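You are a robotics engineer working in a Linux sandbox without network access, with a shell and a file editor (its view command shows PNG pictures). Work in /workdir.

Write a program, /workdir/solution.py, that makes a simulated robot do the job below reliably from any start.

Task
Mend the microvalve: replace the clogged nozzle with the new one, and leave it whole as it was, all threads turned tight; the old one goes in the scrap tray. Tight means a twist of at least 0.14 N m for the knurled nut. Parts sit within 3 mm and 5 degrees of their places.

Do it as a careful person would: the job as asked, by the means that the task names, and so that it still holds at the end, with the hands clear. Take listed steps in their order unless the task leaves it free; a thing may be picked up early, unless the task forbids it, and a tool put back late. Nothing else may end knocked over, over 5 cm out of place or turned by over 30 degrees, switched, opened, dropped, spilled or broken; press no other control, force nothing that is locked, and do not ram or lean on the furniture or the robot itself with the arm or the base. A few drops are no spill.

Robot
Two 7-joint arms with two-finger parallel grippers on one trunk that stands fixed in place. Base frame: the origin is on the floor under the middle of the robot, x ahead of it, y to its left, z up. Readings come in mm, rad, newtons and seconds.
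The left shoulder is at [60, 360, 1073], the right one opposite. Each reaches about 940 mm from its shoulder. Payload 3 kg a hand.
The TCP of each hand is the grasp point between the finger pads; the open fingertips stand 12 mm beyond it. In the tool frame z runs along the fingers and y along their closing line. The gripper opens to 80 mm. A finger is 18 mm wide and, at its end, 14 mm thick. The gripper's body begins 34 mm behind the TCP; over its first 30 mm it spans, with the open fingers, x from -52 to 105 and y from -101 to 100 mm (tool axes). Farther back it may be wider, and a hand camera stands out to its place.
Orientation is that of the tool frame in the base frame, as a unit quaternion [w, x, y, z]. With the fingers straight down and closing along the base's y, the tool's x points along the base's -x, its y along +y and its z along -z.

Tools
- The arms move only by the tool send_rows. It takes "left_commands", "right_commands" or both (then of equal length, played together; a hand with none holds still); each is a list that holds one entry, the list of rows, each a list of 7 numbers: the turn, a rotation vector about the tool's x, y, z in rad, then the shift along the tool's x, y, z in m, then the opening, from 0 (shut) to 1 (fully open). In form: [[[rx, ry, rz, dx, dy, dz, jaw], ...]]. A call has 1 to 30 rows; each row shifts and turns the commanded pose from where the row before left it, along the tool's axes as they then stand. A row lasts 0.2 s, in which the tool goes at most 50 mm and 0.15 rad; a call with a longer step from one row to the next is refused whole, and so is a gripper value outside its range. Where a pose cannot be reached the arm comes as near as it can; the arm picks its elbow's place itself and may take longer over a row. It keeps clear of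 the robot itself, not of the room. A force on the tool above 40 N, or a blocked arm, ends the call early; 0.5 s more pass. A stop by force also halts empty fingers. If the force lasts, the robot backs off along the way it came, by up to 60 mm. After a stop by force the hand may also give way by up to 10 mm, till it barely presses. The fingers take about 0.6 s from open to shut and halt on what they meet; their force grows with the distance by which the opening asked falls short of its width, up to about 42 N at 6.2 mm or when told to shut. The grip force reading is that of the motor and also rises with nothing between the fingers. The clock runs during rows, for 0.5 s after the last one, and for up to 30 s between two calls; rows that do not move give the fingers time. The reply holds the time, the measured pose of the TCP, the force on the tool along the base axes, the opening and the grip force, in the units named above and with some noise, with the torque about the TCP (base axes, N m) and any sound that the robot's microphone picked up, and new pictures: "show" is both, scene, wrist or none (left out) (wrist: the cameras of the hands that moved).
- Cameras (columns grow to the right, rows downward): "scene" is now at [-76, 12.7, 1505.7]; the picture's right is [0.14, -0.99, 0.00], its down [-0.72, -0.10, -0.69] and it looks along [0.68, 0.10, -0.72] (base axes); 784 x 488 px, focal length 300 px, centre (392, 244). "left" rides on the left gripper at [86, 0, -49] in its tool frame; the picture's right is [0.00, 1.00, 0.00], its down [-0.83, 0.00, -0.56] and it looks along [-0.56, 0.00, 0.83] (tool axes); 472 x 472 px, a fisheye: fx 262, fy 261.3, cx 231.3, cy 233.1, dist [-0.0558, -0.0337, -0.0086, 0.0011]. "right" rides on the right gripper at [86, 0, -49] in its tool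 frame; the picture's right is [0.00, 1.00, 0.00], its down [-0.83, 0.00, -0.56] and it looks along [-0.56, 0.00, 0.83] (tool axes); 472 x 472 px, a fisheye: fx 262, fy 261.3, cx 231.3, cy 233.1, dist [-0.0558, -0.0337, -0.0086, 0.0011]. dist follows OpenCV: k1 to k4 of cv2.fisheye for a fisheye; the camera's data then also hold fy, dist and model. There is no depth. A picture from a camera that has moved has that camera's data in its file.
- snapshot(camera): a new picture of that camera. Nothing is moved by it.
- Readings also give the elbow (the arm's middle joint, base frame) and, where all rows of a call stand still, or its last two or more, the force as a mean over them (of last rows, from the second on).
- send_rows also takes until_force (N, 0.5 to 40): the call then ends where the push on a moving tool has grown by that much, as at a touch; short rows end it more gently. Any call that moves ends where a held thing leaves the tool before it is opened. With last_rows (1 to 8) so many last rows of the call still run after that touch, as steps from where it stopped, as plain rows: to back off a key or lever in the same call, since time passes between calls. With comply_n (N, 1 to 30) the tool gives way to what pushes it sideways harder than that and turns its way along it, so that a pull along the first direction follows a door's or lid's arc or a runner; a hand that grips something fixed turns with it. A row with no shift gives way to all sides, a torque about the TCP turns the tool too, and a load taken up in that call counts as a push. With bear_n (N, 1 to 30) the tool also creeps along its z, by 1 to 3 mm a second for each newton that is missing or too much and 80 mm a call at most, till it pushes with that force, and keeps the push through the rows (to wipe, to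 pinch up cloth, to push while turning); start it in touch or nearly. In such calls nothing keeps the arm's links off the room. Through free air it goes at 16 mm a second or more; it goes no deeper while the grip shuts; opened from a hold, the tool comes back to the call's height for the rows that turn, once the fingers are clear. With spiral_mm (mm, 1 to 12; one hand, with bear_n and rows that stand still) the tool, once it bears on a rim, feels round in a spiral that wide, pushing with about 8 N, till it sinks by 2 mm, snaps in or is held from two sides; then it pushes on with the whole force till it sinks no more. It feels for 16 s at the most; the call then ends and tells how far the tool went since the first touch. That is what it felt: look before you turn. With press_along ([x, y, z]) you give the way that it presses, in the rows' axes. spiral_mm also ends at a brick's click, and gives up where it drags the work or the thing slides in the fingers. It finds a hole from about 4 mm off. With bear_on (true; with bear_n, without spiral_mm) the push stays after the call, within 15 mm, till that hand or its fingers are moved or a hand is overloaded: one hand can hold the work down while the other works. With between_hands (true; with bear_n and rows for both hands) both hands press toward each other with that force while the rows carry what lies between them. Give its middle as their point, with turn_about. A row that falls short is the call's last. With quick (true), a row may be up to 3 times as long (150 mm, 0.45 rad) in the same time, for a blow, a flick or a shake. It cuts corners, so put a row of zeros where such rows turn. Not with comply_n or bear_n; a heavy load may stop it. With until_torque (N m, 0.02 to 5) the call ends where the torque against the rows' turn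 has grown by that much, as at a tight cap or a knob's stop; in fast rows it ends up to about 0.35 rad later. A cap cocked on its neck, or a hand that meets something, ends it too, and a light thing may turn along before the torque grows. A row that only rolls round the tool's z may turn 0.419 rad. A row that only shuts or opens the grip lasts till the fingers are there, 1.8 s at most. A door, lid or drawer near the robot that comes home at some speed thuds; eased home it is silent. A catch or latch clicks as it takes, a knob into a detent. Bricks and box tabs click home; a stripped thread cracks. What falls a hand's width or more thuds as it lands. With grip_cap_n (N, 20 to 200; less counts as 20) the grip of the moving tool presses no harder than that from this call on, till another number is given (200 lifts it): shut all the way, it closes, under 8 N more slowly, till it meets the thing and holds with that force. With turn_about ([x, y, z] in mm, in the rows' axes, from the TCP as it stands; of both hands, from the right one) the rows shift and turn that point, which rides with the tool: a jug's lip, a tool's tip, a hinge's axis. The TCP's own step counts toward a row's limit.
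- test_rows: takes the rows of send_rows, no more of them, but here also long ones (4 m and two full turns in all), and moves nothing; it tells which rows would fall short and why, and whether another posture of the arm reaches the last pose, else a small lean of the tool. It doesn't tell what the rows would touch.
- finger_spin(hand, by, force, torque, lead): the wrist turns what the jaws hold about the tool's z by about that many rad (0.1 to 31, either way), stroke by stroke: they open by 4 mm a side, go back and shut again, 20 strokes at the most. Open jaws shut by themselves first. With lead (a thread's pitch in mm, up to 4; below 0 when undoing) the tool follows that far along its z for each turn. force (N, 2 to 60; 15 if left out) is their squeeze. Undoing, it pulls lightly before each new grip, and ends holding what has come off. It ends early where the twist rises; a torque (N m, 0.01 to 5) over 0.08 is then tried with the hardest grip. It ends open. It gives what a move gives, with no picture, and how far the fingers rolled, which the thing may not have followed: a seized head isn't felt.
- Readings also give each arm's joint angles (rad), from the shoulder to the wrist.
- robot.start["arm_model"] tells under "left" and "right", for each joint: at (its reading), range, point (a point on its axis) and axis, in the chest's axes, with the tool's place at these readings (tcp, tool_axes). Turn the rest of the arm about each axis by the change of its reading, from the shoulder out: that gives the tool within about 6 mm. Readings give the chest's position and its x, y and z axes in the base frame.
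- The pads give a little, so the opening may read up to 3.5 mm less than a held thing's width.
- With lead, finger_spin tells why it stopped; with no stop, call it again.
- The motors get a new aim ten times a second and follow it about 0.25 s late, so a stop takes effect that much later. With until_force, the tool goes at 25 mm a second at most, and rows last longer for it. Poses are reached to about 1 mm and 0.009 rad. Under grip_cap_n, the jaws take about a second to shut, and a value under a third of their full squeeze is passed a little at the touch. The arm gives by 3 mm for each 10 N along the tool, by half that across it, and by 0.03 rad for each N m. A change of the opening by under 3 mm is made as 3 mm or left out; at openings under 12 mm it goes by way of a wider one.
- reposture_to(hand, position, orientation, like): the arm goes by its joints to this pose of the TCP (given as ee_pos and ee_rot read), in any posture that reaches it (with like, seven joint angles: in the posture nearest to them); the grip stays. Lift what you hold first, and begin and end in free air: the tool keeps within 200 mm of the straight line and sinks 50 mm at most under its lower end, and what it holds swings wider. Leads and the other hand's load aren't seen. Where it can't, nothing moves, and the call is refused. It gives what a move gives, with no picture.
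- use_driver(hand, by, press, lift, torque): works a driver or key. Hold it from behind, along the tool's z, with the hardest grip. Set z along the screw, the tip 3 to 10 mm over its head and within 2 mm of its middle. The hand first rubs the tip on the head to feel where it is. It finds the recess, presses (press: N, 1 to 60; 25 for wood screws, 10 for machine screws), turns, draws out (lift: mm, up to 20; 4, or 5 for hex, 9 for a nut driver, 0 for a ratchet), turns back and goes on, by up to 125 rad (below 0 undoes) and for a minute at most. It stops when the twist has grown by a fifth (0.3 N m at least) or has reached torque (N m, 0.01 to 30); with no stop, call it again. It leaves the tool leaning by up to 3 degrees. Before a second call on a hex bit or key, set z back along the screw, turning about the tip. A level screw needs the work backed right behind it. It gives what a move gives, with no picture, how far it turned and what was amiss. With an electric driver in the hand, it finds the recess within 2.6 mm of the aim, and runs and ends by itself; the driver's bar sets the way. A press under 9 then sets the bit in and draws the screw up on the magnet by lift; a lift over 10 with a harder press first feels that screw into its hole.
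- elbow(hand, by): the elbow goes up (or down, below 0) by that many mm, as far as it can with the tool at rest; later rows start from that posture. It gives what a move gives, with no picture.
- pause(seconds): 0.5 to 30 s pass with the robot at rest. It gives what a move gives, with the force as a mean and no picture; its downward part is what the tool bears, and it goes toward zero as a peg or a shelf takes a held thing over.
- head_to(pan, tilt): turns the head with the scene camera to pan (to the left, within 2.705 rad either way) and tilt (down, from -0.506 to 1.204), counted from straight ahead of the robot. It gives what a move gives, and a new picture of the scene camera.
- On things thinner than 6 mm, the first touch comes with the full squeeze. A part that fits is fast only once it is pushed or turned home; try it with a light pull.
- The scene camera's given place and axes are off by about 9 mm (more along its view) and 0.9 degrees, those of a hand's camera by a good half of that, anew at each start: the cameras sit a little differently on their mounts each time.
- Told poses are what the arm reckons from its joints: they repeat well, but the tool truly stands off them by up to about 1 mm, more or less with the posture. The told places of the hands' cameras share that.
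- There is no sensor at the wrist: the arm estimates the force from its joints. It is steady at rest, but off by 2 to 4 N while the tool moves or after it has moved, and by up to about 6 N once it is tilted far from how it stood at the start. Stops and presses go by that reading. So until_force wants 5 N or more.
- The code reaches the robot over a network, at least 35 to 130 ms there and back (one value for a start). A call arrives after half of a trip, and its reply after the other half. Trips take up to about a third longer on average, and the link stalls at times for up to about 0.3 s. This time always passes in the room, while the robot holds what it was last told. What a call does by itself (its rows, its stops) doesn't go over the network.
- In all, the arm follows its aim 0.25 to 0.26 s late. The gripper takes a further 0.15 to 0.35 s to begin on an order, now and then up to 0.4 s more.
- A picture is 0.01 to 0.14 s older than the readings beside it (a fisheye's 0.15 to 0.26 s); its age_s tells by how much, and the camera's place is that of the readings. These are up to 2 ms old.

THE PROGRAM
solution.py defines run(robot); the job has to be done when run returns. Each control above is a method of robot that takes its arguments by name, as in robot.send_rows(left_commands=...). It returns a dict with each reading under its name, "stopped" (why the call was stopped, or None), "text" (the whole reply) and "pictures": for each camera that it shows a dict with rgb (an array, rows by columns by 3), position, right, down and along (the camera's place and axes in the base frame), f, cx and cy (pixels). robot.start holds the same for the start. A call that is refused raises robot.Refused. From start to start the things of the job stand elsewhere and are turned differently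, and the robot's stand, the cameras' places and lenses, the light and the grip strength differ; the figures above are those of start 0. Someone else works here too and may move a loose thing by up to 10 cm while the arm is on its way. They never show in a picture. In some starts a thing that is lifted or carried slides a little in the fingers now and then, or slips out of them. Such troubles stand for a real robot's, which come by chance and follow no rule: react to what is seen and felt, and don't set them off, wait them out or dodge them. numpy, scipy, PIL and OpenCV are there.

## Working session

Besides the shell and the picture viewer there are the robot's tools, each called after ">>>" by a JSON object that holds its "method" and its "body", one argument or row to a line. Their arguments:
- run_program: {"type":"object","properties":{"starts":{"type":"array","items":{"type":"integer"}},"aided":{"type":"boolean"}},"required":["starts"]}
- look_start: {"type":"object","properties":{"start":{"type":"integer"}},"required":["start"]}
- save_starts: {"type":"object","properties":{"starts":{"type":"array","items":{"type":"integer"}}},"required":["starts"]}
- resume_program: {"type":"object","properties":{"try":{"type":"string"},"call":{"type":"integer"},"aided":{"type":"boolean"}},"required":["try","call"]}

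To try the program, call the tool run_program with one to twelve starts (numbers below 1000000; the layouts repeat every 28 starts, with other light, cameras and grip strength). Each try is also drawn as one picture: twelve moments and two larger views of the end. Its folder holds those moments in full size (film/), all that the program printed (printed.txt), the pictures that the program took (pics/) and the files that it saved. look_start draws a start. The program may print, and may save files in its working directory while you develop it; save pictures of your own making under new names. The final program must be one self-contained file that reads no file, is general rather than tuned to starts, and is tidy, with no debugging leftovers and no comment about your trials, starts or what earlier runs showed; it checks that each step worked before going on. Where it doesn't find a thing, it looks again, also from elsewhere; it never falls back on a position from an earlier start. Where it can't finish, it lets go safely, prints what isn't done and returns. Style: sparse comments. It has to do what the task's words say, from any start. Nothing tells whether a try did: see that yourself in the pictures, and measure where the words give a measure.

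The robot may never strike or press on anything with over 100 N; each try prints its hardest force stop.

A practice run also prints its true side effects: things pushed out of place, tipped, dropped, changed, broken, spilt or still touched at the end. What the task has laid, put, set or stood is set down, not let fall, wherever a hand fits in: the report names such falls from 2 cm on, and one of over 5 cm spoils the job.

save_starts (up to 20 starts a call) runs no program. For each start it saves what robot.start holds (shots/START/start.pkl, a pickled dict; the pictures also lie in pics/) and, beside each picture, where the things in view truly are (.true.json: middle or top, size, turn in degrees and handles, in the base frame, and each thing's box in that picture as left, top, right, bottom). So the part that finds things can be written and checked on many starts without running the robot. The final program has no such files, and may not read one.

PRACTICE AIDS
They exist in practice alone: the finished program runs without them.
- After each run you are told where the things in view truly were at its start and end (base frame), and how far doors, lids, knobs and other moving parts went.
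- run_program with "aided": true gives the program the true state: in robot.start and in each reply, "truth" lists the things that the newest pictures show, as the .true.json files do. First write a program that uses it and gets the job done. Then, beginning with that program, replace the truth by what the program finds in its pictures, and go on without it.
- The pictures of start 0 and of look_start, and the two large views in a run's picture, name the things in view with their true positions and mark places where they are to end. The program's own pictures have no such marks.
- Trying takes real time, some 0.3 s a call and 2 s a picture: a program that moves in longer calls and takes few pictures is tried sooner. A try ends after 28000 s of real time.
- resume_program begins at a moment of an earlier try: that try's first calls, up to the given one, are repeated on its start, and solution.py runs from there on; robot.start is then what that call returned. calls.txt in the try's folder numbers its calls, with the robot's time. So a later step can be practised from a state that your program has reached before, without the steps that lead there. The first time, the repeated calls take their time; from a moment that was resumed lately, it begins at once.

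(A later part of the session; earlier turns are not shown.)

```bash
cd /workdir; wc -l src/*; grep -v stroke runs/018_start13/trace.txt | cut -c1-190
```

```text
  142 src/10_geometry.py
  167 src/20_vision.py
   87 src/30_things.py
  135 src/40_arm.py
  103 src/50_cell.py
  342 src/60_finding.py
  233 src/70_handling.py
  229 src/80_job.py
 1438 total
   14  find_valve -> (R,(v1,v2)) [666.    7.8 708.7] err[  6.   -1.2 -11.3] dyaw0 truetilt0
   14  measure_leaflet (v1,v2) -> True ['<[-36.  232.8 124.7] y-0 t29@90>'] [[262.9  30.  160. ]]
   14  measure scrap tray (v1,v2) [  78.9 -152.8    8.8] -> <[  81.4 -153.    11. ] y15 t0@0>  err[  7.4  -2.3 -11.3] dyaw0 truetilt0
   14  > calibrate R (v1,v2)
   18   look -> v3 <[ -1.6  -0.9 194.1] h30 p30>
   25   look -> v4 <[  1.2   0.4 193.7] h-165 p30>
   28   look -> v5 <[-77.5  21.  202.2] h165 p-15>
   32   look -> v6 <[  8.2 -15.2 155.6] h120 p15>
   32   adjust_mount -> True mount [  1.4   0.7 -11.6] [-0.12, -0.04, -0.32] hood [659.6   8.4 801.1] err[-0.4 -0.6 -0.9] dyaw0 truetilt0
   41   feel <[  0.  -0. 108.] h-180 p-0> -> True <[  0.3  -0.1 119.4] h180 p0> gap0.0 f[-0.3 -0.6  1.9] stopped in row 4 (right hand): the force on the to 
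   42   touch_top R [  0.  -0. 106.] 135.0 -> 826.5 
   44   adjust_mount -> True mount [  1.4   2.3 -12.7] [0.04, 0.01, -0.29] hood [659.3   8.6 802.5] err[-0.7 -0.4  0.5] dyaw-0 truetilt0
   44  measure_leaflet (v1,v2) -> True ['<[-38.4 233.4 124. ] y-0 t30@90>'] [[262.9  30.  160. ]]
   44  measure scrap tray (v1,v2) [  80.6 -152.     8.8] -> <[  83.1 -152.2   11. ] y16 t0@0>  err[ 1.3 -1.7  0.5] dyaw0 truetilt0
   44  > take_off hood
   50   feel <[ 0.  0. 92.] h180 p-0> 8 -> False <[-0.   0.4 91.7] h-180 p-0> gap46.4 f[ 0.3 -2.7  1.1]  
   53   grasp 34 -> True <[ 0.1  0.7 91.8] h-180 p-0> gap33.5 f[ 1.4 -1.1  1. ]  
   56   HEARD pop
   56  check_hold R -> True v7 hold [-0.2 -0.  10.2] tilt -1.1 err[-0.3 -0.   0.5] dyaw-0 truetilt0
   56  > put_aside R
   56   choose_placing -> <[ 255.2 -140.1   34. ] h150 p-0> 
   62   feel <[ 255.2 -140.1   26. ] h150 p-0> 6 -> True <[ 255.8 -139.7   33.5] h150 p-0> gap33.8 f[0.5 0.  1.4] stopped in row 5 (right hand): the force on the to 
   65   confirm hood v8 -> True <[ 254.3 -139.6   23. ] y-30 t0@-30> err[-0.8  1.1 -0.5] dyaw-0 truetilt0
   65  > unscrew nut
   74   feel <[-30.    0.  100.5] h180 p-0> 8 -> False <[-30.1   0.7 100.6] h180 p-0> gap30.8 f[ 0.6 -1.4  2. ]  
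  185   feel <[-29.9   0.1 111.8] h-128 p-0> 7 -> False <[-31.1  -0.9 107.2] h-129 p-1> gap19.9 f[21.2  8.7 -5.3]  
  198   feel <[-29.9   0.1 111.8] h-128 p-0> 7 -> True <[-30.6  -0.4 107.1] h-128 p-0> gap19.8 f[ 0.3 -1.7 -0.3] stopped in row 2 (right hand): the force on the to 
  210   feel <[-29.7   0.3 111.9] h-128 p-0> 7 -> True <[-29.6   1.1 107. ] h-128 p0> gap19.9 f[ 1.3 -0.6  0.4] stopped in row 2 (right hand): the force on the to 
  222   feel <[-29.4   0.7 111.9] h-128 p-0> 7 -> True <[-28.8   1.8 107.1] h-128 p-0> gap19.9 f[-0.8 -1.2  1.1] stopped in row 2 (right hand): the force on the to 
  236   feel <[-29.4   0.8 112.2] h-128 p-0> 7 -> True <[-28.8   2.  107.7] h-128 p-0> gap19.9 f[-0.9 -1.4  1.9] stopped in row 2 (right hand): the force on the to 
  248   feel <[-29.7   0.4 112. ] h-128 p-0> 7 -> True <[-29.4   0.4 108.5] h-128 p-0> gap19.9 f[3.6 0.2 1.3] stopped in row 2 (right hand): the force on the to 
  261   feel <[-30.7  -0.9 111.6] h-128 p-0> 7 -> True <[-31.8  -2.2 106.4] h-128 p1> gap20.2 f[ 0.  -1.1  2.6] stopped in row 2 (right hand): the force on the to 
  274   feel <[-29.8   0.3 111.8] h-128 p-0> 7 -> False <[-29.6   0.4 111.5] h-128 p-0> gap19.9 f[ 0.5 -1.1  0.9]  
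  275  check_hold R -> True v9 hold [-1.8 -0.   8.5] tilt -0.0 err[-1.2 -0.3  0.6] dyaw3 truetilt1
  275  > put_aside R
  275   choose_placing -> <[ -43.7 -138.7   15.5] h-135 p-0> 
  280   feel <[ -43.7 -138.7    7.5] h-135 p-0> 6 -> True <[ -44.4 -139.    15.6] h-135 p-0> gap19.9 f[-0.3 -1.   1.9] stopped in row 5 (right hand): the force on the to 
  283   confirm nut v10 -> True <[ -44.9 -140.     7. ] y45 t0@0> err[-0.5 -0.5  0.5] dyaw3 truetilt0
  283  > unscrew nut
  290   feel <[ 30.    0.  100.5] h180 p-0> 8 -> False <[ 30.3   0.1 100.4] h-180 p-0> gap30.9 f[-0.3 -1.   1.3]  
  402   feel <[ 29.9  -0.1 111.8] h-128 p-0> 7 -> True <[ 29.   -0.8 107.3] h-128 p-1> gap19.6 f[ 0.4 -0.7  1.1] stopped in row 2 (right hand): the force on the to 
  415   feel <[ 30.1   0.2 112.2] h-128 p-0> 7 -> True <[ 30.1   0.7 107.8] h-128 p-0> gap19.8 f[-2.  -1.2  0.7] stopped in row 2 (right hand): the force on the to 
  428   feel <[ 30.4   0.5 111.7] h-128 p-0> 7 -> True <[ 30.6   1.3 106.6] h-128 p-1> gap19.9 f[7.1 2.7 0.1] stopped in row 2 (right hand): the force on the to 
  441   feel <[ 30.4   0.5 112.5] h-128 p-0> 7 -> True <[ 30.5   0.9 109. ] h-128 p0> gap19.6 f[-0.8 -1.8  2.2] stopped in row 2 (right hand): the force on the to 
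  453   feel <[ 30.3   0.3 111.5] h-128 p-0> 7 -> True <[ 30.4   1.1 106.1] h-128 p-0> gap19.9 f[ 3.5 -0.7 -0.1] stopped in row 2 (right hand): the force on the to 
  466   feel <[ 30.8   1.  112. ] h-128 p-0> 7 -> True <[ 30.7   1.4 108.1] h-128 p-0> gap19.9 f[ 4.2 -1.   1.2] stopped in row 2 (right hand): the force on the to 
  479   feel <[ 30.3   0.4 112.3] h-128 p-0> 7 -> False <[ 30.6   0.9 110.9] h-128 p-0> gap19.9 f[ 8.3  3.9 -3.4]  
  480  check_hold R -> True v11 hold [-2.2 -0.   8.5] tilt -0.0 err[-0.6 -0.3  1.5] dyaw26 truetilt1
  480  > put_aside R
  480   choose_placing -> <[ -93.9 -188.1   15.5] h-120 p-0> 
  486   feel <[ -93.9 -188.1    7.5] h-120 p-0> 6 -> True <[ -94.  -189.1   15.9] h-120 p0> gap19.9 f[-4.2 -3.2  9.2] stopped in row 5 (right hand): the force on the to 
  489   confirm nut v12 -> True <[ -94.9 -191.2    7. ] y45 t0@0> err[-1.  -1.3  0.5] dyaw11 truetilt0
  489  > take_off heater plate
  499   feel <[ 0.  0. 90.] h180 p-0> 8 -> False <[-0.2 -0.1 89.7] h-180 p-0> gap34.8 f[-0.2 -0.6  0.8]  
  502   grasp 24 -> True <[-0.1  0.  89.8] h-180 p-0> gap23.7 f[0.2 0.2 0.3]  
  504  check_hold R -> True v13 hold [-0.3 -0.   9.8] tilt -0.1 err[-0.5 -0.2  0.3] dyaw-0 truetilt0
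  504  > put_aside R
  504   choose_placing -> <[-194.7 -189.9   14.4] h-165 p-0> 
  510   feel <[-194.7 -189.9    6.4] h-165 p-0> 6 -> True <[-195.1 -190.3   13.9] h-165 p0> gap23.7 f[-1.  -0.6  1.2] stopped in row 5 (right hand): the force on the to 
  512   confirm heater plate v14 -> True <[-195.2 -191.2    4.5] y15 t0@-60> err[-1.  -0.3  1. ] dyaw-0 truetilt0
  512  > take_off clogged nozzle
  521   feel <[ 0.   0.  85.5] h-150 p-0> 8 -> False <[-0.1 -0.3 85.4] h-150 p-0> gap28.6 f[ 0.  -0.8  0.4]  
  524   grasp 17 -> True <[-0.2  0.  85.1] h-150 p-0> gap16.0 f[0.7 0.1 0.5]  
  525  > scrap
  525   choose_placing -> <[  83.  -152.2   23.1] h-165 p-0> 
  528   confirm scrap tray v15 -> True <[  79.  -153.2   11. ] y15 t0@0> err[-2.4  0.5  0.5] dyaw0 truetilt0
  532   feel <[  83.  -152.2   15.1] h-165 p-0> 6 -> True <[  82.8 -151.6   22.7] h-165 p0> gap16.0 f[ 0.9 -0.7  0.6] stopped in row 5 (right hand): the force on the to 
  535   confirm clogged nozzle v16 -> False <[  83.  -151.6   18.5] y-15 t0@145> err[-0.3 -0.2  1. ] dyaw-0 truetilt0
  535  > put_on new nozzle
  535   > pick_up new nozzle
  535    > locate new nozzle
  538     look -> v17 <[104.9 -23.5  70.5] h-165 p-0>
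  543     look -> v18 <[127.7  -6.8  70.2] h60 p-0>
  543     measure new nozzle (v17,v18) [119.1 -19.7  11.6] -> <[119.9 -18.2  14.5] y45 t0@0>  err[ 0.1 -1.1  1. ] dyaw-6 truetilt0
  543    choose_grasp -> (R,(<[119.9 -18.2  14.5] h135 p-0>,31.0,grip17,<[-459.7 -472.6 -720.5] h135 p-0>)) 
  548    confirm new nozzle v19 -> True <[118.9 -17.8  14.5] y50 t0@0> err[-0.4 -0.   1. ] dyaw-1 truetilt0
  555    feel <[118.9 -17.8  14.5] h140 p-0> 8 -> False <[119.2 -18.1  14.2] h140 p-0> gap30.9 f[ 0.1 -1.9  0.8]  
  558    grasp 17 -> True <[119.1 -18.   14.4] h140 p-0> gap16.4 f[ 0.2 -1.8  0.8]  
  563   check_hold R -> True v20 hold [-0.8 -0.   0.6] tilt -0.5 err[-0.2  0.6 -0.3] dyaw-0 truetilt0
  563   > insert R
  566    feel <[ 0.6 -0.6 78.1] h150 p0> -> True <[ 0.4 -0.4 87.1] h150 p0> gap16.4 f[-1.2  0.1  1.3] stopped in row 4 (right hand): the force on the to 
  583    BEAR <[ 0.3  0.4 80.1] h151 p1> gap16.4 f[-2.8 10.6  8. ]   ["right joints allow a turn about the tool's z of: [3.665, -2.793]", 'the right tool went since the first touch: [0.2, -0
  584    feel <[ 0.3  0.4 78.1] h150 p0> -> False <[ 0.3  0.5 80. ] h150 p0> gap16.4 f[-1.7  9.5 11.2]  
  587  confirm new nozzle v21 -> True <[ 0.9  0.2 80.5] y-1 t0@0> err[ 0.1 -0.8  1. ] dyaw-1 truetilt0
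  587  > put_on heater plate
  587   > pick_up heater plate
  587    choose_grasp -> (R,(<[-195.2 -191.2   14. ] h-165 p-0>,37.9,grip24,<[-459.7 -472.6 -711. ] h-135 p-0>)) 
  591    confirm heater plate v22 -> True <[-195.3 -191.3    4.5] y15 t0@-60> err[-1.2 -0.4  1. ] dyaw-0 truetilt0
  596    feel <[-195.3 -191.3   14. ] h-165 p0> 8 -> False <[-195.3 -191.3   13.7] h-165 p0> gap38.4 f[ 1.  -2.4  1.4]  
  598    grasp 24 -> True <[-195.1 -191.3   13.8] h-165 p0> gap23.7 f[ 0.7 -2.3  1.5]  
  604   check_hold R -> True v23 hold [-0.3  0.   9.6] tilt 0.1 err[-0.1  0.4  0.6] dyaw-0 truetilt0
  604   > insert R
  608    feel <[ 0.2 -0.2 87.1] h180 p-0> -> False <[ 0.5  0.3 89.6] h-180 p-0> gap23.7 f[-1.9 -1.9  3.6]  
  610  confirm heater plate v24 -> True <[ 1.4 -0.2 80.5] y-0 t0@0> err[ 0.1 -0.5  1. ] dyaw-0 truetilt0
  610  > put_on nut
  610   > pick_up nut
  610    choose_grasp -> (R,(<[ -94.9 -191.2   15.5] h115 p-0>,34.5,grip20,<[-459.7 -472.6 -712. ] h115 p-0>)) 
  615    confirm nut v25 -> False <[ -94.9 -191.2    7. ] y45 t0@0> err[-1.  -1.3  0.5] dyaw11 truetilt0
  615    > locate nut
  617     look -> v26 <[-102.3 -179.7   65.2] h120 p-0>
  622     look -> v27 <[-105.3 -196.4   72.3] h-150 p0>
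  622     measure nut (v26,v27) [ -94.7 -191.1   13. ] -> <[ -94.3 -190.6    7. ] y45 t0@0>  err[-0.2 -1.3  0.5] dyaw11 truetilt0
  622    choose_grasp -> (R,(<[ -94.3 -190.6   15.5] h115 p-0>,34.5,grip20,<[-459.7 -472.6 -712. ] h115 p-0>)) 
  626    confirm nut v28 -> True <[ -94.8 -189.5    7. ] y45 t0@0> err[ 0.2 -0.2  0.5] dyaw11 truetilt0
  632    feel <[ -94.8 -189.5   15.5] h115 p-0> 8 -> False <[ -94.6 -190.1   14.7] h115 p-0> gap34.6 f[ 0.4 -1.4  1. ]  
  635    grasp 20.5 -> True <[ -94.7 -189.6   15.3] h115 p-0> gap20.5 f[ 0.1 -0.8  0.4]  
  641   check_hold R -> True v29 hold [-0.8 -0.   8.3] tilt 0.3 err[-0.4  0.3  0.6] dyaw11 truetilt0
  641   > insert R
  644    feel <[31.   0.2 97.3] h180 p-0> -> True <[ 30.5   0.9 106.3] h180 p-0> gap20.4 f[ 0.6 -0.5  1.4] stopped in row 4 (right hand): the force on the to 
  644  > screw_on nut
  772   feel <[ 30.   0. 101.] h180 p-0> -> True <[ 30.2  -0.1 114.1] h-180 p-0> gap0.0 f[-0.3 -0.8  1.4] stopped in row 4 (right hand): the force on the to 
  774   touch_top R [30. -0. 99.] 135.0 -> 822.6 
  782   feel <[ 30.    0.  103.6] h180 p-0> 8 -> False <[ 30.1  -0.3 103.5] h180 p0> gap30.0 f[ 0.9 -1.4  1.2]  
  854   feel <[ 30.   0. 101.] h180 p-0> -> True <[ 30.4  -0.5 111.1] h180 p0> gap0.0 f[ 0.3 -1.4  1.7] stopped in row 4 (right hand): the force on the to 
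  855   touch_top R [30. -0. 99.] 135.0 -> 819.6 
  860   feel <[ 30.    0.  100.6] h180 p-0> 8 -> False <[ 29.7  -0.2 100.3] h-180 p-0> gap30.0 f[-0.1  0.3  0.8]  
  882  > put_on nut
  882   > pick_up nut
  882    choose_grasp -> (R,(<[ -44.9 -140.    15.5] h105 p-0>,34.3,grip20,<[-459.7 -472.6 -712. ] h105 p-0>)) 
  886    confirm nut v30 -> True <[ -44.5 -138.8    7. ] y45 t0@0> err[0.6 0.1 0.5] dyaw3 truetilt0
  892    feel <[ -44.5 -138.8   15.5] h105 p-0> 8 -> False <[ -44.5 -138.2   15.5] h105 p0> gap34.3 f[-0.7 -2.2  0.9]  
  894    grasp 20.5 -> True <[ -44.4 -138.3   15.5] h105 p0> gap20.3 f[-1. -2.  1.]  
  900   check_hold R -> True v31 hold [-1.   0.   8.5] tilt -0.1 err[-0.5  0.6  0.1] dyaw3 truetilt0
  900   > insert R
  906    feel <[-28.7   0.1  97.5] h180 p-0> -> True <[-29.4   0.9 111.7] h180 p0> gap19.9 f[ 0.2 -1.2  0.4] stopped in row 4 (right hand): the force on the to 
  912    BEAR <[-29.9   0.8 106.1] h-180 p-0> gap19.9 f[-1.7 -2.2  1.3] stopped in row 3 (right hand): it sank and bears a  ["right joints allow a turn about the tool's z of: [4.189, -2.269]
  913    feel <[-29.9   0.8  97.5] h180 p-0> -> True <[-29.9   0.8 106.1] h-180 p-0> gap19.9 f[-0.3 -1.2 -0.2] stopped in row 3 (right hand): the force on the to 
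  913  > screw_on nut
 1037   feel <[-30.   0. 101.] h180 p-0> -> True <[-30.5  -0.6 112.3] h180 p-0> gap0.0 f[-0.8 -1.3  2.2] stopped in row 4 (right hand): the force on the to 
 1038   touch_top R [-30.   0.  99.] 135.0 -> 820.8 
 1043   feel <[-30.    0.  101.8] h180 p-0> 8 -> False <[-30.3   0.5 102. ] h180 p-0> gap30.0 f[-1.2 -0.5  1.6]  
 1082   feel <[-30.   0. 101.] h180 p-0> -> True <[-30.    0.1 111. ] h180 p0> gap0.0 f[-1.6 -2.3  1.5] stopped in row 4 (right hand): the force on the to 
 1083   touch_top R [-30.   0.  99.] 135.0 -> 819.5 
 1088   feel <[-30.    0.  100.5] h180 p-0> 8 -> False <[-29.9  -0.  100.8] h-180 p-0> gap30.0 f[-1.8 -1.9  1. ]  
 1110  > snap_on_hood
 1110   > put_on hood
 1110    > pick_up hood
 1110     choose_grasp -> (R,(<[ 254.3 -139.6   34. ] h150 p-0>,47.7,grip34,<[-459.7 -472.6 -709.5] h-135 p-0>)) 
 1114     confirm hood v32 -> True <[ 254.3 -139.4   23. ] y-30 t0@-30> err[-0.7  1.2 -0.5] dyaw-0 truetilt0
 1118     feel <[ 254.3 -139.4   34. ] h150 p0> 8 -> False <[ 254.1 -139.3   33.8] h150 p-0> gap48.0 f[-0.1 -1.3 -0.1]  
 1121     grasp 34 -> True <[ 254.3 -139.4   33.9] h150 p-0> gap33.8 f[ 0.  -1.3 -0.1]  
 1126    check_hold R -> True v33 hold [ 1.5 -0.  10.6] tilt -1.5 err[ 0.5  0.1 -0.4] dyaw0 truetilt0
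 1126    > insert R
 1130     feel <[-1.5 -0.1 89.6] h180 p1> -> True <[ -0.8  -0.1 117.4] h180 p1> gap33.8 f[-1.  -0.5  0. ] stopped in row 7 (right hand): the force on the to 
 1149     BEAR <[-1.2  0.8 92.5] h177 p0> gap34.2 f[-9.7 -7.3 13.6]   ["right joints allow a turn about the tool's z of: [4.189, -2.443]", 'the right tool went since the first touch: [0.2, 0
 1150     HEARD snap
 1150     feel <[-1.2  0.8 89.6] h180 p1> -> True <[-1.1  0.8 91.4] h177 p1> gap34.2 f[-2.3 -2.4  1. ] stopped in row 1 (right hand): the force on the to snap
 1164   feel <[  0.   0. 108.] h180 p-0> -> True <[ -0.6  -0.1 118. ] h180 p-0> gap0.0 f[ 0.5 -2.   0.8] stopped in row 5 (right hand): the force on the to 
 1166   touch_top R [  0.   0. 106.] 135.0 -> 826.5 
 1166  > clear_hands
```

View /workdir/runs/018_start13/film.png

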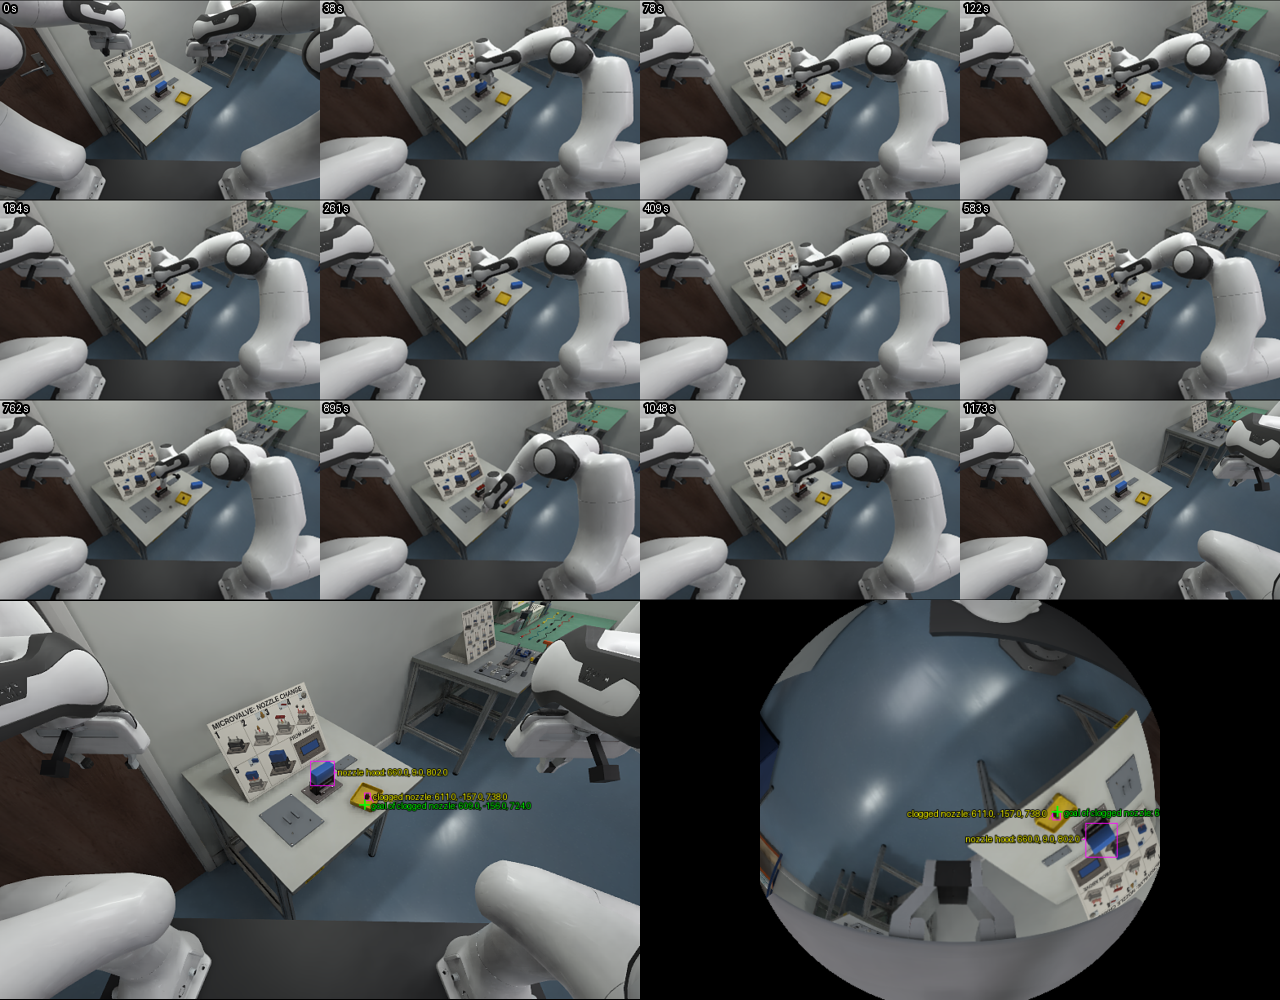

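```bash
cd /workdir; grep stroke runs/018_start13/trace.txt | cut -c1-120 | awk 'NR<=24 || (NR>=69 && NR<=108)' | sed 's/stroke -> True//' | paste - - | column -t -s$'\t'; sed -n 30,36p runs/018_start13/calls.txt | cut -c1-400
```

```text
30 62.0 s send_rows
31 63.6 s send_rows
32 65.2 s send_rows
33 65.4 s snapshot
34 69.4 s send_rows
35 70.8 s send_rows
36 72.2 s send_rowsbash: column: command not found
```

```bash
cd /workdir && wc -l src/*.py dev/*.py && cat src/10_geometry.py src/20_vision.py
```

```text
  142 src/10_geometry.py
  167 src/20_vision.py
   87 src/30_things.py
  135 src/40_arm.py
  103 src/50_cell.py
  342 src/60_finding.py
  233 src/70_handling.py
  229 src/80_job.py
   77 dev/base.py
   41 dev/cam.py
   27 dev/core.py
   18 dev/lay.py
   19 dev/mont.py
   80 dev/trace.py
   21 dev/x1.py
 1721 total
"""Replaces the clogged nozzle of the microvalve. Lengths are in mm, angles in degrees."""
import itertools

import cv2
import numpy as np
from scipy.ndimage import map_coordinates
from scipy.optimize import least_squares
from scipy.spatial.transform import Rotation

X, Y, Z = np.eye(3)
FINGERS_DOWN = np.diag([-1.0, 1.0, -1.0])


class Trouble(Exception):
    """A step that cannot be finished."""


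# ---------------------------------------------------------------- geometry

def unit(v):
    return v / (np.linalg.norm(v, axis=-1, keepdims=True) + 1e-12)


def wrap(angle, period=360):
    return (angle + period / 2) % period - period / 2


def bearing(v):
    return np.degrees(np.arctan2(v[..., 1], v[..., 0]))


def angle_between(a, b):
    return np.degrees(np.arccos(np.clip(np.sum(unit(a) * unit(b), -1), -1, 1)))


def turn(rotvec):
    return Rotation.from_rotvec(rotvec, degrees=True).as_matrix()


def swing(a, b):
    """The least rotation that takes direction a to direction b."""
    axis = np.cross(a, b)
    if np.linalg.norm(axis) < 1e-9:
        axis = np.cross(a, X if abs(a[0]) < 0.5 else Y)
    return turn(unit(axis) * angle_between(a, b))


def pose(p=(0, 0, 0), R=np.eye(3)):
    T = np.eye(4)
    T[:3, :3], T[:3, 3] = R, p
    return T


def shifted(T, by):
    T = np.array(T)
    T[..., :3, 3] += by
    return T


def nudged(T, x):
    """T shifted by x[:3] and turned about its own origin by x[3:]."""
    return pose(T[:3, 3] + x[:3], turn(x[3:6]) @ T[:3, :3])


def apply(T, points):
    return np.asarray(points, float) @ T[:3, :3].T + T[:3, 3]


inv = np.linalg.inv


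def hand_axes(heading, pitch=0.0):
    """Tool axes with the camera facing heading and the fingers leaning that way by pitch."""
    return turn(Z * heading) @ turn(-Y * pitch) @ FINGERS_DOWN


class Boxes:
    """Oriented boxes, each a pose and three half sizes."""

    def __init__(self, poses, halves):
        self.T, self.half = np.reshape(poses, (-1, 4, 4)), np.reshape(halves, (-1, 3))

    @staticmethod
    def spanning(*spans):
        spans = np.array(spans, float).reshape(-1, 3, 2)
        return Boxes([pose(c) for c in spans.mean(2)], np.abs(np.diff(spans, axis=2)) / 2)

    def at(self, T):
        return Boxes(T @ self.T, self.half)

    def __add__(self, other):
        return Boxes(np.concatenate([self.T, other.T]), np.concatenate([self.half, other.half]))

    def distance(self, points):
        local = np.einsum('nmi,mij->nmj', np.reshape(points, (-1, 1, 3)) - self.T[:, :3, 3], self.T[:, :3, :3])
        return np.linalg.norm(np.maximum(np.abs(local) - self.half, 0), axis=2).min(1, initial=1e3)

    def hit(self, origin, rays, grow=0.0):
        """Distance along each ray to the first box."""
        depth = np.full(len(rays), np.inf)
        for T, half in zip(self.T, self.half + grow):
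            start, step = (origin - T[:3, 3]) @ T[:3, :3], rays @ T[:3, :3] + 1e-12
            a, b = (-half - start) / step, (half - start) / step
            near, far = np.minimum(a, b).max(1), np.maximum(a, b).min(1)
            depth = np.where((near < far) & (far > 0), np.minimum(depth, near), depth)
        return depth

    def clearance(self, poses, others, enough=30.0):
        """Least gap (by separating axes) to the others, with these boxes carried to each of the poses."""
        poses = np.reshape(poses, (-1, 4, 4))
        mine = poses[:, None] @ self.T
        offset = mine[:, :, None, :3, 3] - others.T[:, :3, 3]
        outside = np.abs(np.einsum('nabi,bij->nabj', offset, others.T[:, :3, :3], optimize=True)) - others.half
        n, a, b = np.nonzero(outside.max(3) - np.linalg.norm(self.half, axis=1)[:, None] < enough)
        axes, ha, hb = mine[n, a, :3, :3], self.half[a], others.half[b]
        R = axes.transpose(0, 2, 1) @ others.T[b, :3, :3]
        t, size = np.einsum('ki,kij->kj', offset[n, a, b], axes), np.abs(R)
        gap = np.maximum((np.abs(t) - ha - np.einsum('kij,kj->ki', size, hb)).max(1),
                         (outside[n, a, b] - np.einsum('kij,ki->kj', size, ha)).max(1))
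        for i, j in itertools.product(range(3), repeat=2):
            i1, i2, j1, j2 = (i + 1) % 3, (i + 2) % 3, (j + 1) % 3, (j + 2) % 3
            apart = (np.abs(t[:, i2] * R[:, i1, j] - t[:, i1] * R[:, i2, j])
                     - ha[:, i1] * size[:, i2, j] - ha[:, i2] * size[:, i1, j]
                     - hb[:, j1] * size[:, i, j2] - hb[:, j2] * size[:, i, j1])
            length = np.hypot(R[:, i1, j], R[:, i2, j])
            gap = np.where(length > 0.02, np.maximum(gap, apart / (length + 1e-9)), gap)
        least = np.full(len(poses), enough)
        np.minimum.at(least, n, gap)
        return least


NOTHING = Boxes([], [])


def ring(radius, z, sides=16, phase=0.0):
    a = np.radians(phase + np.arange(sides) * 360 / sides)
    return np.column_stack([radius * np.cos(a), radius * np.sin(a), np.full(sides, float(z))])


def rounded(half_x, half_y, radius, z):
    corner = ring(radius, z, 12, 15)
    return corner + np.sign(corner) * [half_x - radius, half_y - radius, 0]


# ---------------------------------------------------------------- pictures

class View:
    """A picture, white-balanced on the bench, with its camera's geometry."""

    def __init__(self, picture, arm=None, fingers=NOTHING):
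        self.lens, self.arm, self.fingers = picture, arm, fingers
        self.told = pose(picture['position'], np.column_stack([picture[k] for k in ('right', 'down', 'along')]))
        rgb = picture['rgb'].astype(np.float32)
        level = rgb.mean(2)
        pale = (np.ptp(rgb, axis=2) < 0.35 * level) & (level >= np.median(level[level > 12]))
        self.rgb = rgb / np.median(rgb[pale], axis=0)
        r, g, b = cv2.GaussianBlur(self.rgb, (0, 0), 0.7).transpose(2, 0, 1)
        self.red, self.yellow, self.level = (r - g) / (r + g + 0.1), (g - b) / (g + b + 0.1), (r + g + b) / 3

    @property
    def T(self):
        return self.told @ self.arm.mount if self.arm else self.told

    @property
    def eye(self):
        return self.T[:3, 3]

    def bend(self, theta):
        return theta * np.polyval([*self.lens['dist'][::-1], 1], theta ** 2)

    def project(self, points):
        lens, P = self.lens, apply(inv(self.T), points)
        r = np.hypot(P[..., 0], P[..., 1]) + 1e-9
        theta = np.minimum(np.arctan2(r, P[..., 2]), 1.15)
        scale = (self.bend(theta) if 'dist' in lens else np.tan(theta)) / r
        return P[..., :2] * scale[..., None] * [lens['f'], lens.get('fy', lens['f'])] + [lens['cx'], lens['cy']]

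    def own_rays(self, pixels):
        lens = self.lens
        xy = (np.asarray(pixels, float) - [lens['cx'], lens['cy']]) / [lens['f'], lens.get('fy', lens['f'])]
        r = np.linalg.norm(xy, axis=-1, keepdims=True) + 1e-9
        table = np.linspace(0, 1.15, 400)
        theta = np.interp(r, self.bend(table), table) if 'dist' in lens else np.arctan(r)
        return np.concatenate([xy / r * np.sin(theta), np.cos(theta)], axis=-1)

    def rays(self, pixels):
        return self.own_rays(pixels) @ self.T[:3, :3].T

    def on_level(self, pixels, z):
        rays = self.rays(pixels)
        return self.eye + rays * (z - self.eye[2]) / np.minimum(rays[..., 2:], -1e-3)

    def inside(self, pixels):
        pixels = np.asarray(pixels)
        h, w = self.level.shape
        within = np.all((pixels > 3) & (pixels < [w - 4, h - 4]), axis=-1)
        if 'dist' in self.lens:
            within &= np.linalg.norm(pixels - [self.lens['cx'], self.lens['cy']], axis=-1) < 0.9 * self.lens['f']
        return within

    def sample(self, image, pixels):
        return map_coordinates(image, np.moveaxis(pixels[..., ::-1], -1, 0), order=1, mode='nearest')

    def blobs(self, mask, least=12):
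        """Pixel lists of the connected patches of a mask."""
        count, labels, stats, _ = cv2.connectedComponentsWithStats(mask.astype(np.uint8))
        return [np.argwhere(labels == i)[:, ::-1] for i in range(1, count) if stats[i, cv2.CC_STAT_AREA] >= least]

    def outline(self, blob, tint):
        """Sub-pixel points on a blob's rim, where the linear tint falls off most."""
        mask = np.zeros(self.level.shape, np.uint8)
        mask[blob[:, 1], blob[:, 0]] = 1
        rim = max(cv2.findContours(mask, cv2.RETR_EXTERNAL, cv2.CHAIN_APPROX_NONE)[0], key=len)[:, 0].astype(float)
        along = unit(np.roll(rim, -3, 0) - np.roll(rim, 3, 0))
        keep = slice(None, None, max(1, len(rim) // 120))
        rim, out = rim[keep], np.column_stack([-along[:, 1], along[:, 0]])[keep]
        steps = np.arange(-3.5, 3.6, 0.5)
        profile = self.sample(self.rgb @ np.array(tint, np.float32), rim[:, None] + out[:, None] * steps[:, None])
        fall = profile[:, :-2] - profile[:, 2:]
        weight = np.maximum(fall - 0.5 * fall.max(1, keepdims=True), 0) + 1e-9
        rim = rim + out * (weight @ steps[1:-1] / weight.sum(1))[:, None]
        return rim[self.inside(rim) & (fall.max(1) > 0)]


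def off_silhouette(pieces, T, camera, rays):
    """Signed distance of camera rays from the silhouette of convex pieces at pose T, in mm at the thing."""
    local = inv(camera) @ T
    reach = np.linalg.norm(local[:3, 3])
    ahead = local[:3, 3] / reach
    side = unit(np.array([ahead[2], 0, -ahead[0]]))
    frame = np.column_stack([side, np.cross(ahead, side), ahead])
    seen = rays @ frame
    seen = reach * seen[:, :2] / np.maximum(seen[:, 2:], 0.05)
    off = np.full(len(rays), np.inf)
    for piece in pieces:
        corners = apply(local, piece) @ frame
        corners = reach * corners[:, :2] / np.maximum(corners[:, 2:], 1)
        hull = corners[cv2.convexHull(corners.astype(np.float32), returnPoints=False)[:, 0]]
        normal = unit((np.roll(hull, -1, 0) - hull)[:, ::-1] * [1, -1])
        off = np.minimum(off, (seen @ normal.T - np.sum(hull * normal, 1)).max(1))
    return off


def softened(residual):
    return np.sign(residual) * np.sqrt(np.log1p(residual ** 2))


def fit_pose(pieces, guess, rims, freedom, scales=(4.0, 0.8)):
    """Best pose for rims [(view, pixels)] and the share of rim points on its silhouette.

    Each row of freedom is one likely nudge of the guess."""
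    freedom = np.array(freedom, float)
    rays = [(view.T, view.own_rays(pixels)) for view, pixels in rims]
    grain = [0.3 + 0.7 * np.linalg.norm(guess[:3, 3] - view.eye) / view.lens['f'] for view, _ in rims]

    def misses(x):
        T = nudged(guess, x @ freedom)
        return [off_silhouette(pieces, T, *seen) / g for seen, g in zip(rays, grain)]

    def residual(x, scale):
        return np.concatenate([x] + [softened(m / scale) * min(1, 5 / np.sqrt(len(m))) for m in misses(x)])

    x = np.zeros(len(freedom))
    for scale in scales:
        x = least_squares(residual, x, args=(scale,), method='lm', diff_step=None, xtol=1e-4, ftol=1e-4, max_nfev=150).x
    return nudged(guess, x @ freedom), float(np.mean([np.mean(1 / (1 + m ** 4)) for m in misses(x)]))


def sliding(shift, spin):
    return [[shift, 0, 0, 0, 0, 0], [0, shift, 0, 0, 0, 0], [0, 0, 0, 0, 0, spin]]


def crossing(a, rays_a, b, rays_b):
    """Where rays from eyes a and b pass closest, and by how much they miss."""
    normal = np.cross(rays_a, rays_b)
    normal = normal / (np.sum(normal ** 2, -1, keepdims=True) + 1e-9)
    p = a + rays_a * np.sum(np.cross(b - a, rays_b) * normal, -1, keepdims=True)
    q = b + rays_b * np.sum(np.cross(b - a, rays_a) * normal, -1, keepdims=True)
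    return (p + q) / 2, np.linalg.norm(p - q, axis=-1)


def printed_points(a, b):
    """Places of the features that two views share."""
    sift = cv2.SIFT_create(contrastThreshold=0.02)
    (keys_a, marks_a), (keys_b, marks_b) = (
        sift.detectAndCompute(np.clip(v.level * 170, 0, 255).astype(np.uint8), None) for v in (a, b))
    if min(len(keys_a), len(keys_b)) < 2:
        return np.zeros((0, 3))
    pairs = [(keys_a[m.queryIdx].pt, keys_b[m.trainIdx].pt)
             for m, second in cv2.BFMatcher().knnMatch(marks_a, marks_b, k=2) if m.distance < 0.8 * second.distance]
    pairs = np.reshape(pairs, (-1, 2, 2)) - 0.25
    rays_a, rays_b = a.rays(pairs[:, 0]), b.rays(pairs[:, 1])
    points, miss = crossing(a.eye, rays_a, b.eye, rays_b)
    return points[(miss < 3) & (angle_between(rays_a, rays_b) > 8)]


def bores(view, level):
    """Centres and spreads of black spots as large as a nut's bore would be at that level."""
    around = cv2.morphologyEx(view.level, cv2.MORPH_CLOSE, cv2.getStructuringElement(cv2.MORPH_ELLIPSE, (17, 17)))
    dark = 1 - view.level / (around + 0.02)
    found = []
    for blob in view.blobs((dark > 0.55) & (around > 0.14), least=3):
        weight = dark[blob[:, 1], blob[:, 0]] - 0.5
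        centre = np.average(blob, axis=0, weights=weight)
        grain = np.linalg.norm(view.on_level(centre, level) - view.eye) / view.lens['f']
        size = 4 * np.sqrt(np.linalg.eigvalsh(np.cov(blob.T, bias=True)) + 1 / 12) * grain
        if view.inside(centre) and 3.0 < size[1] < 8.5 and size[0] > 1.0:
            found.append((centre, size))
    return found
```

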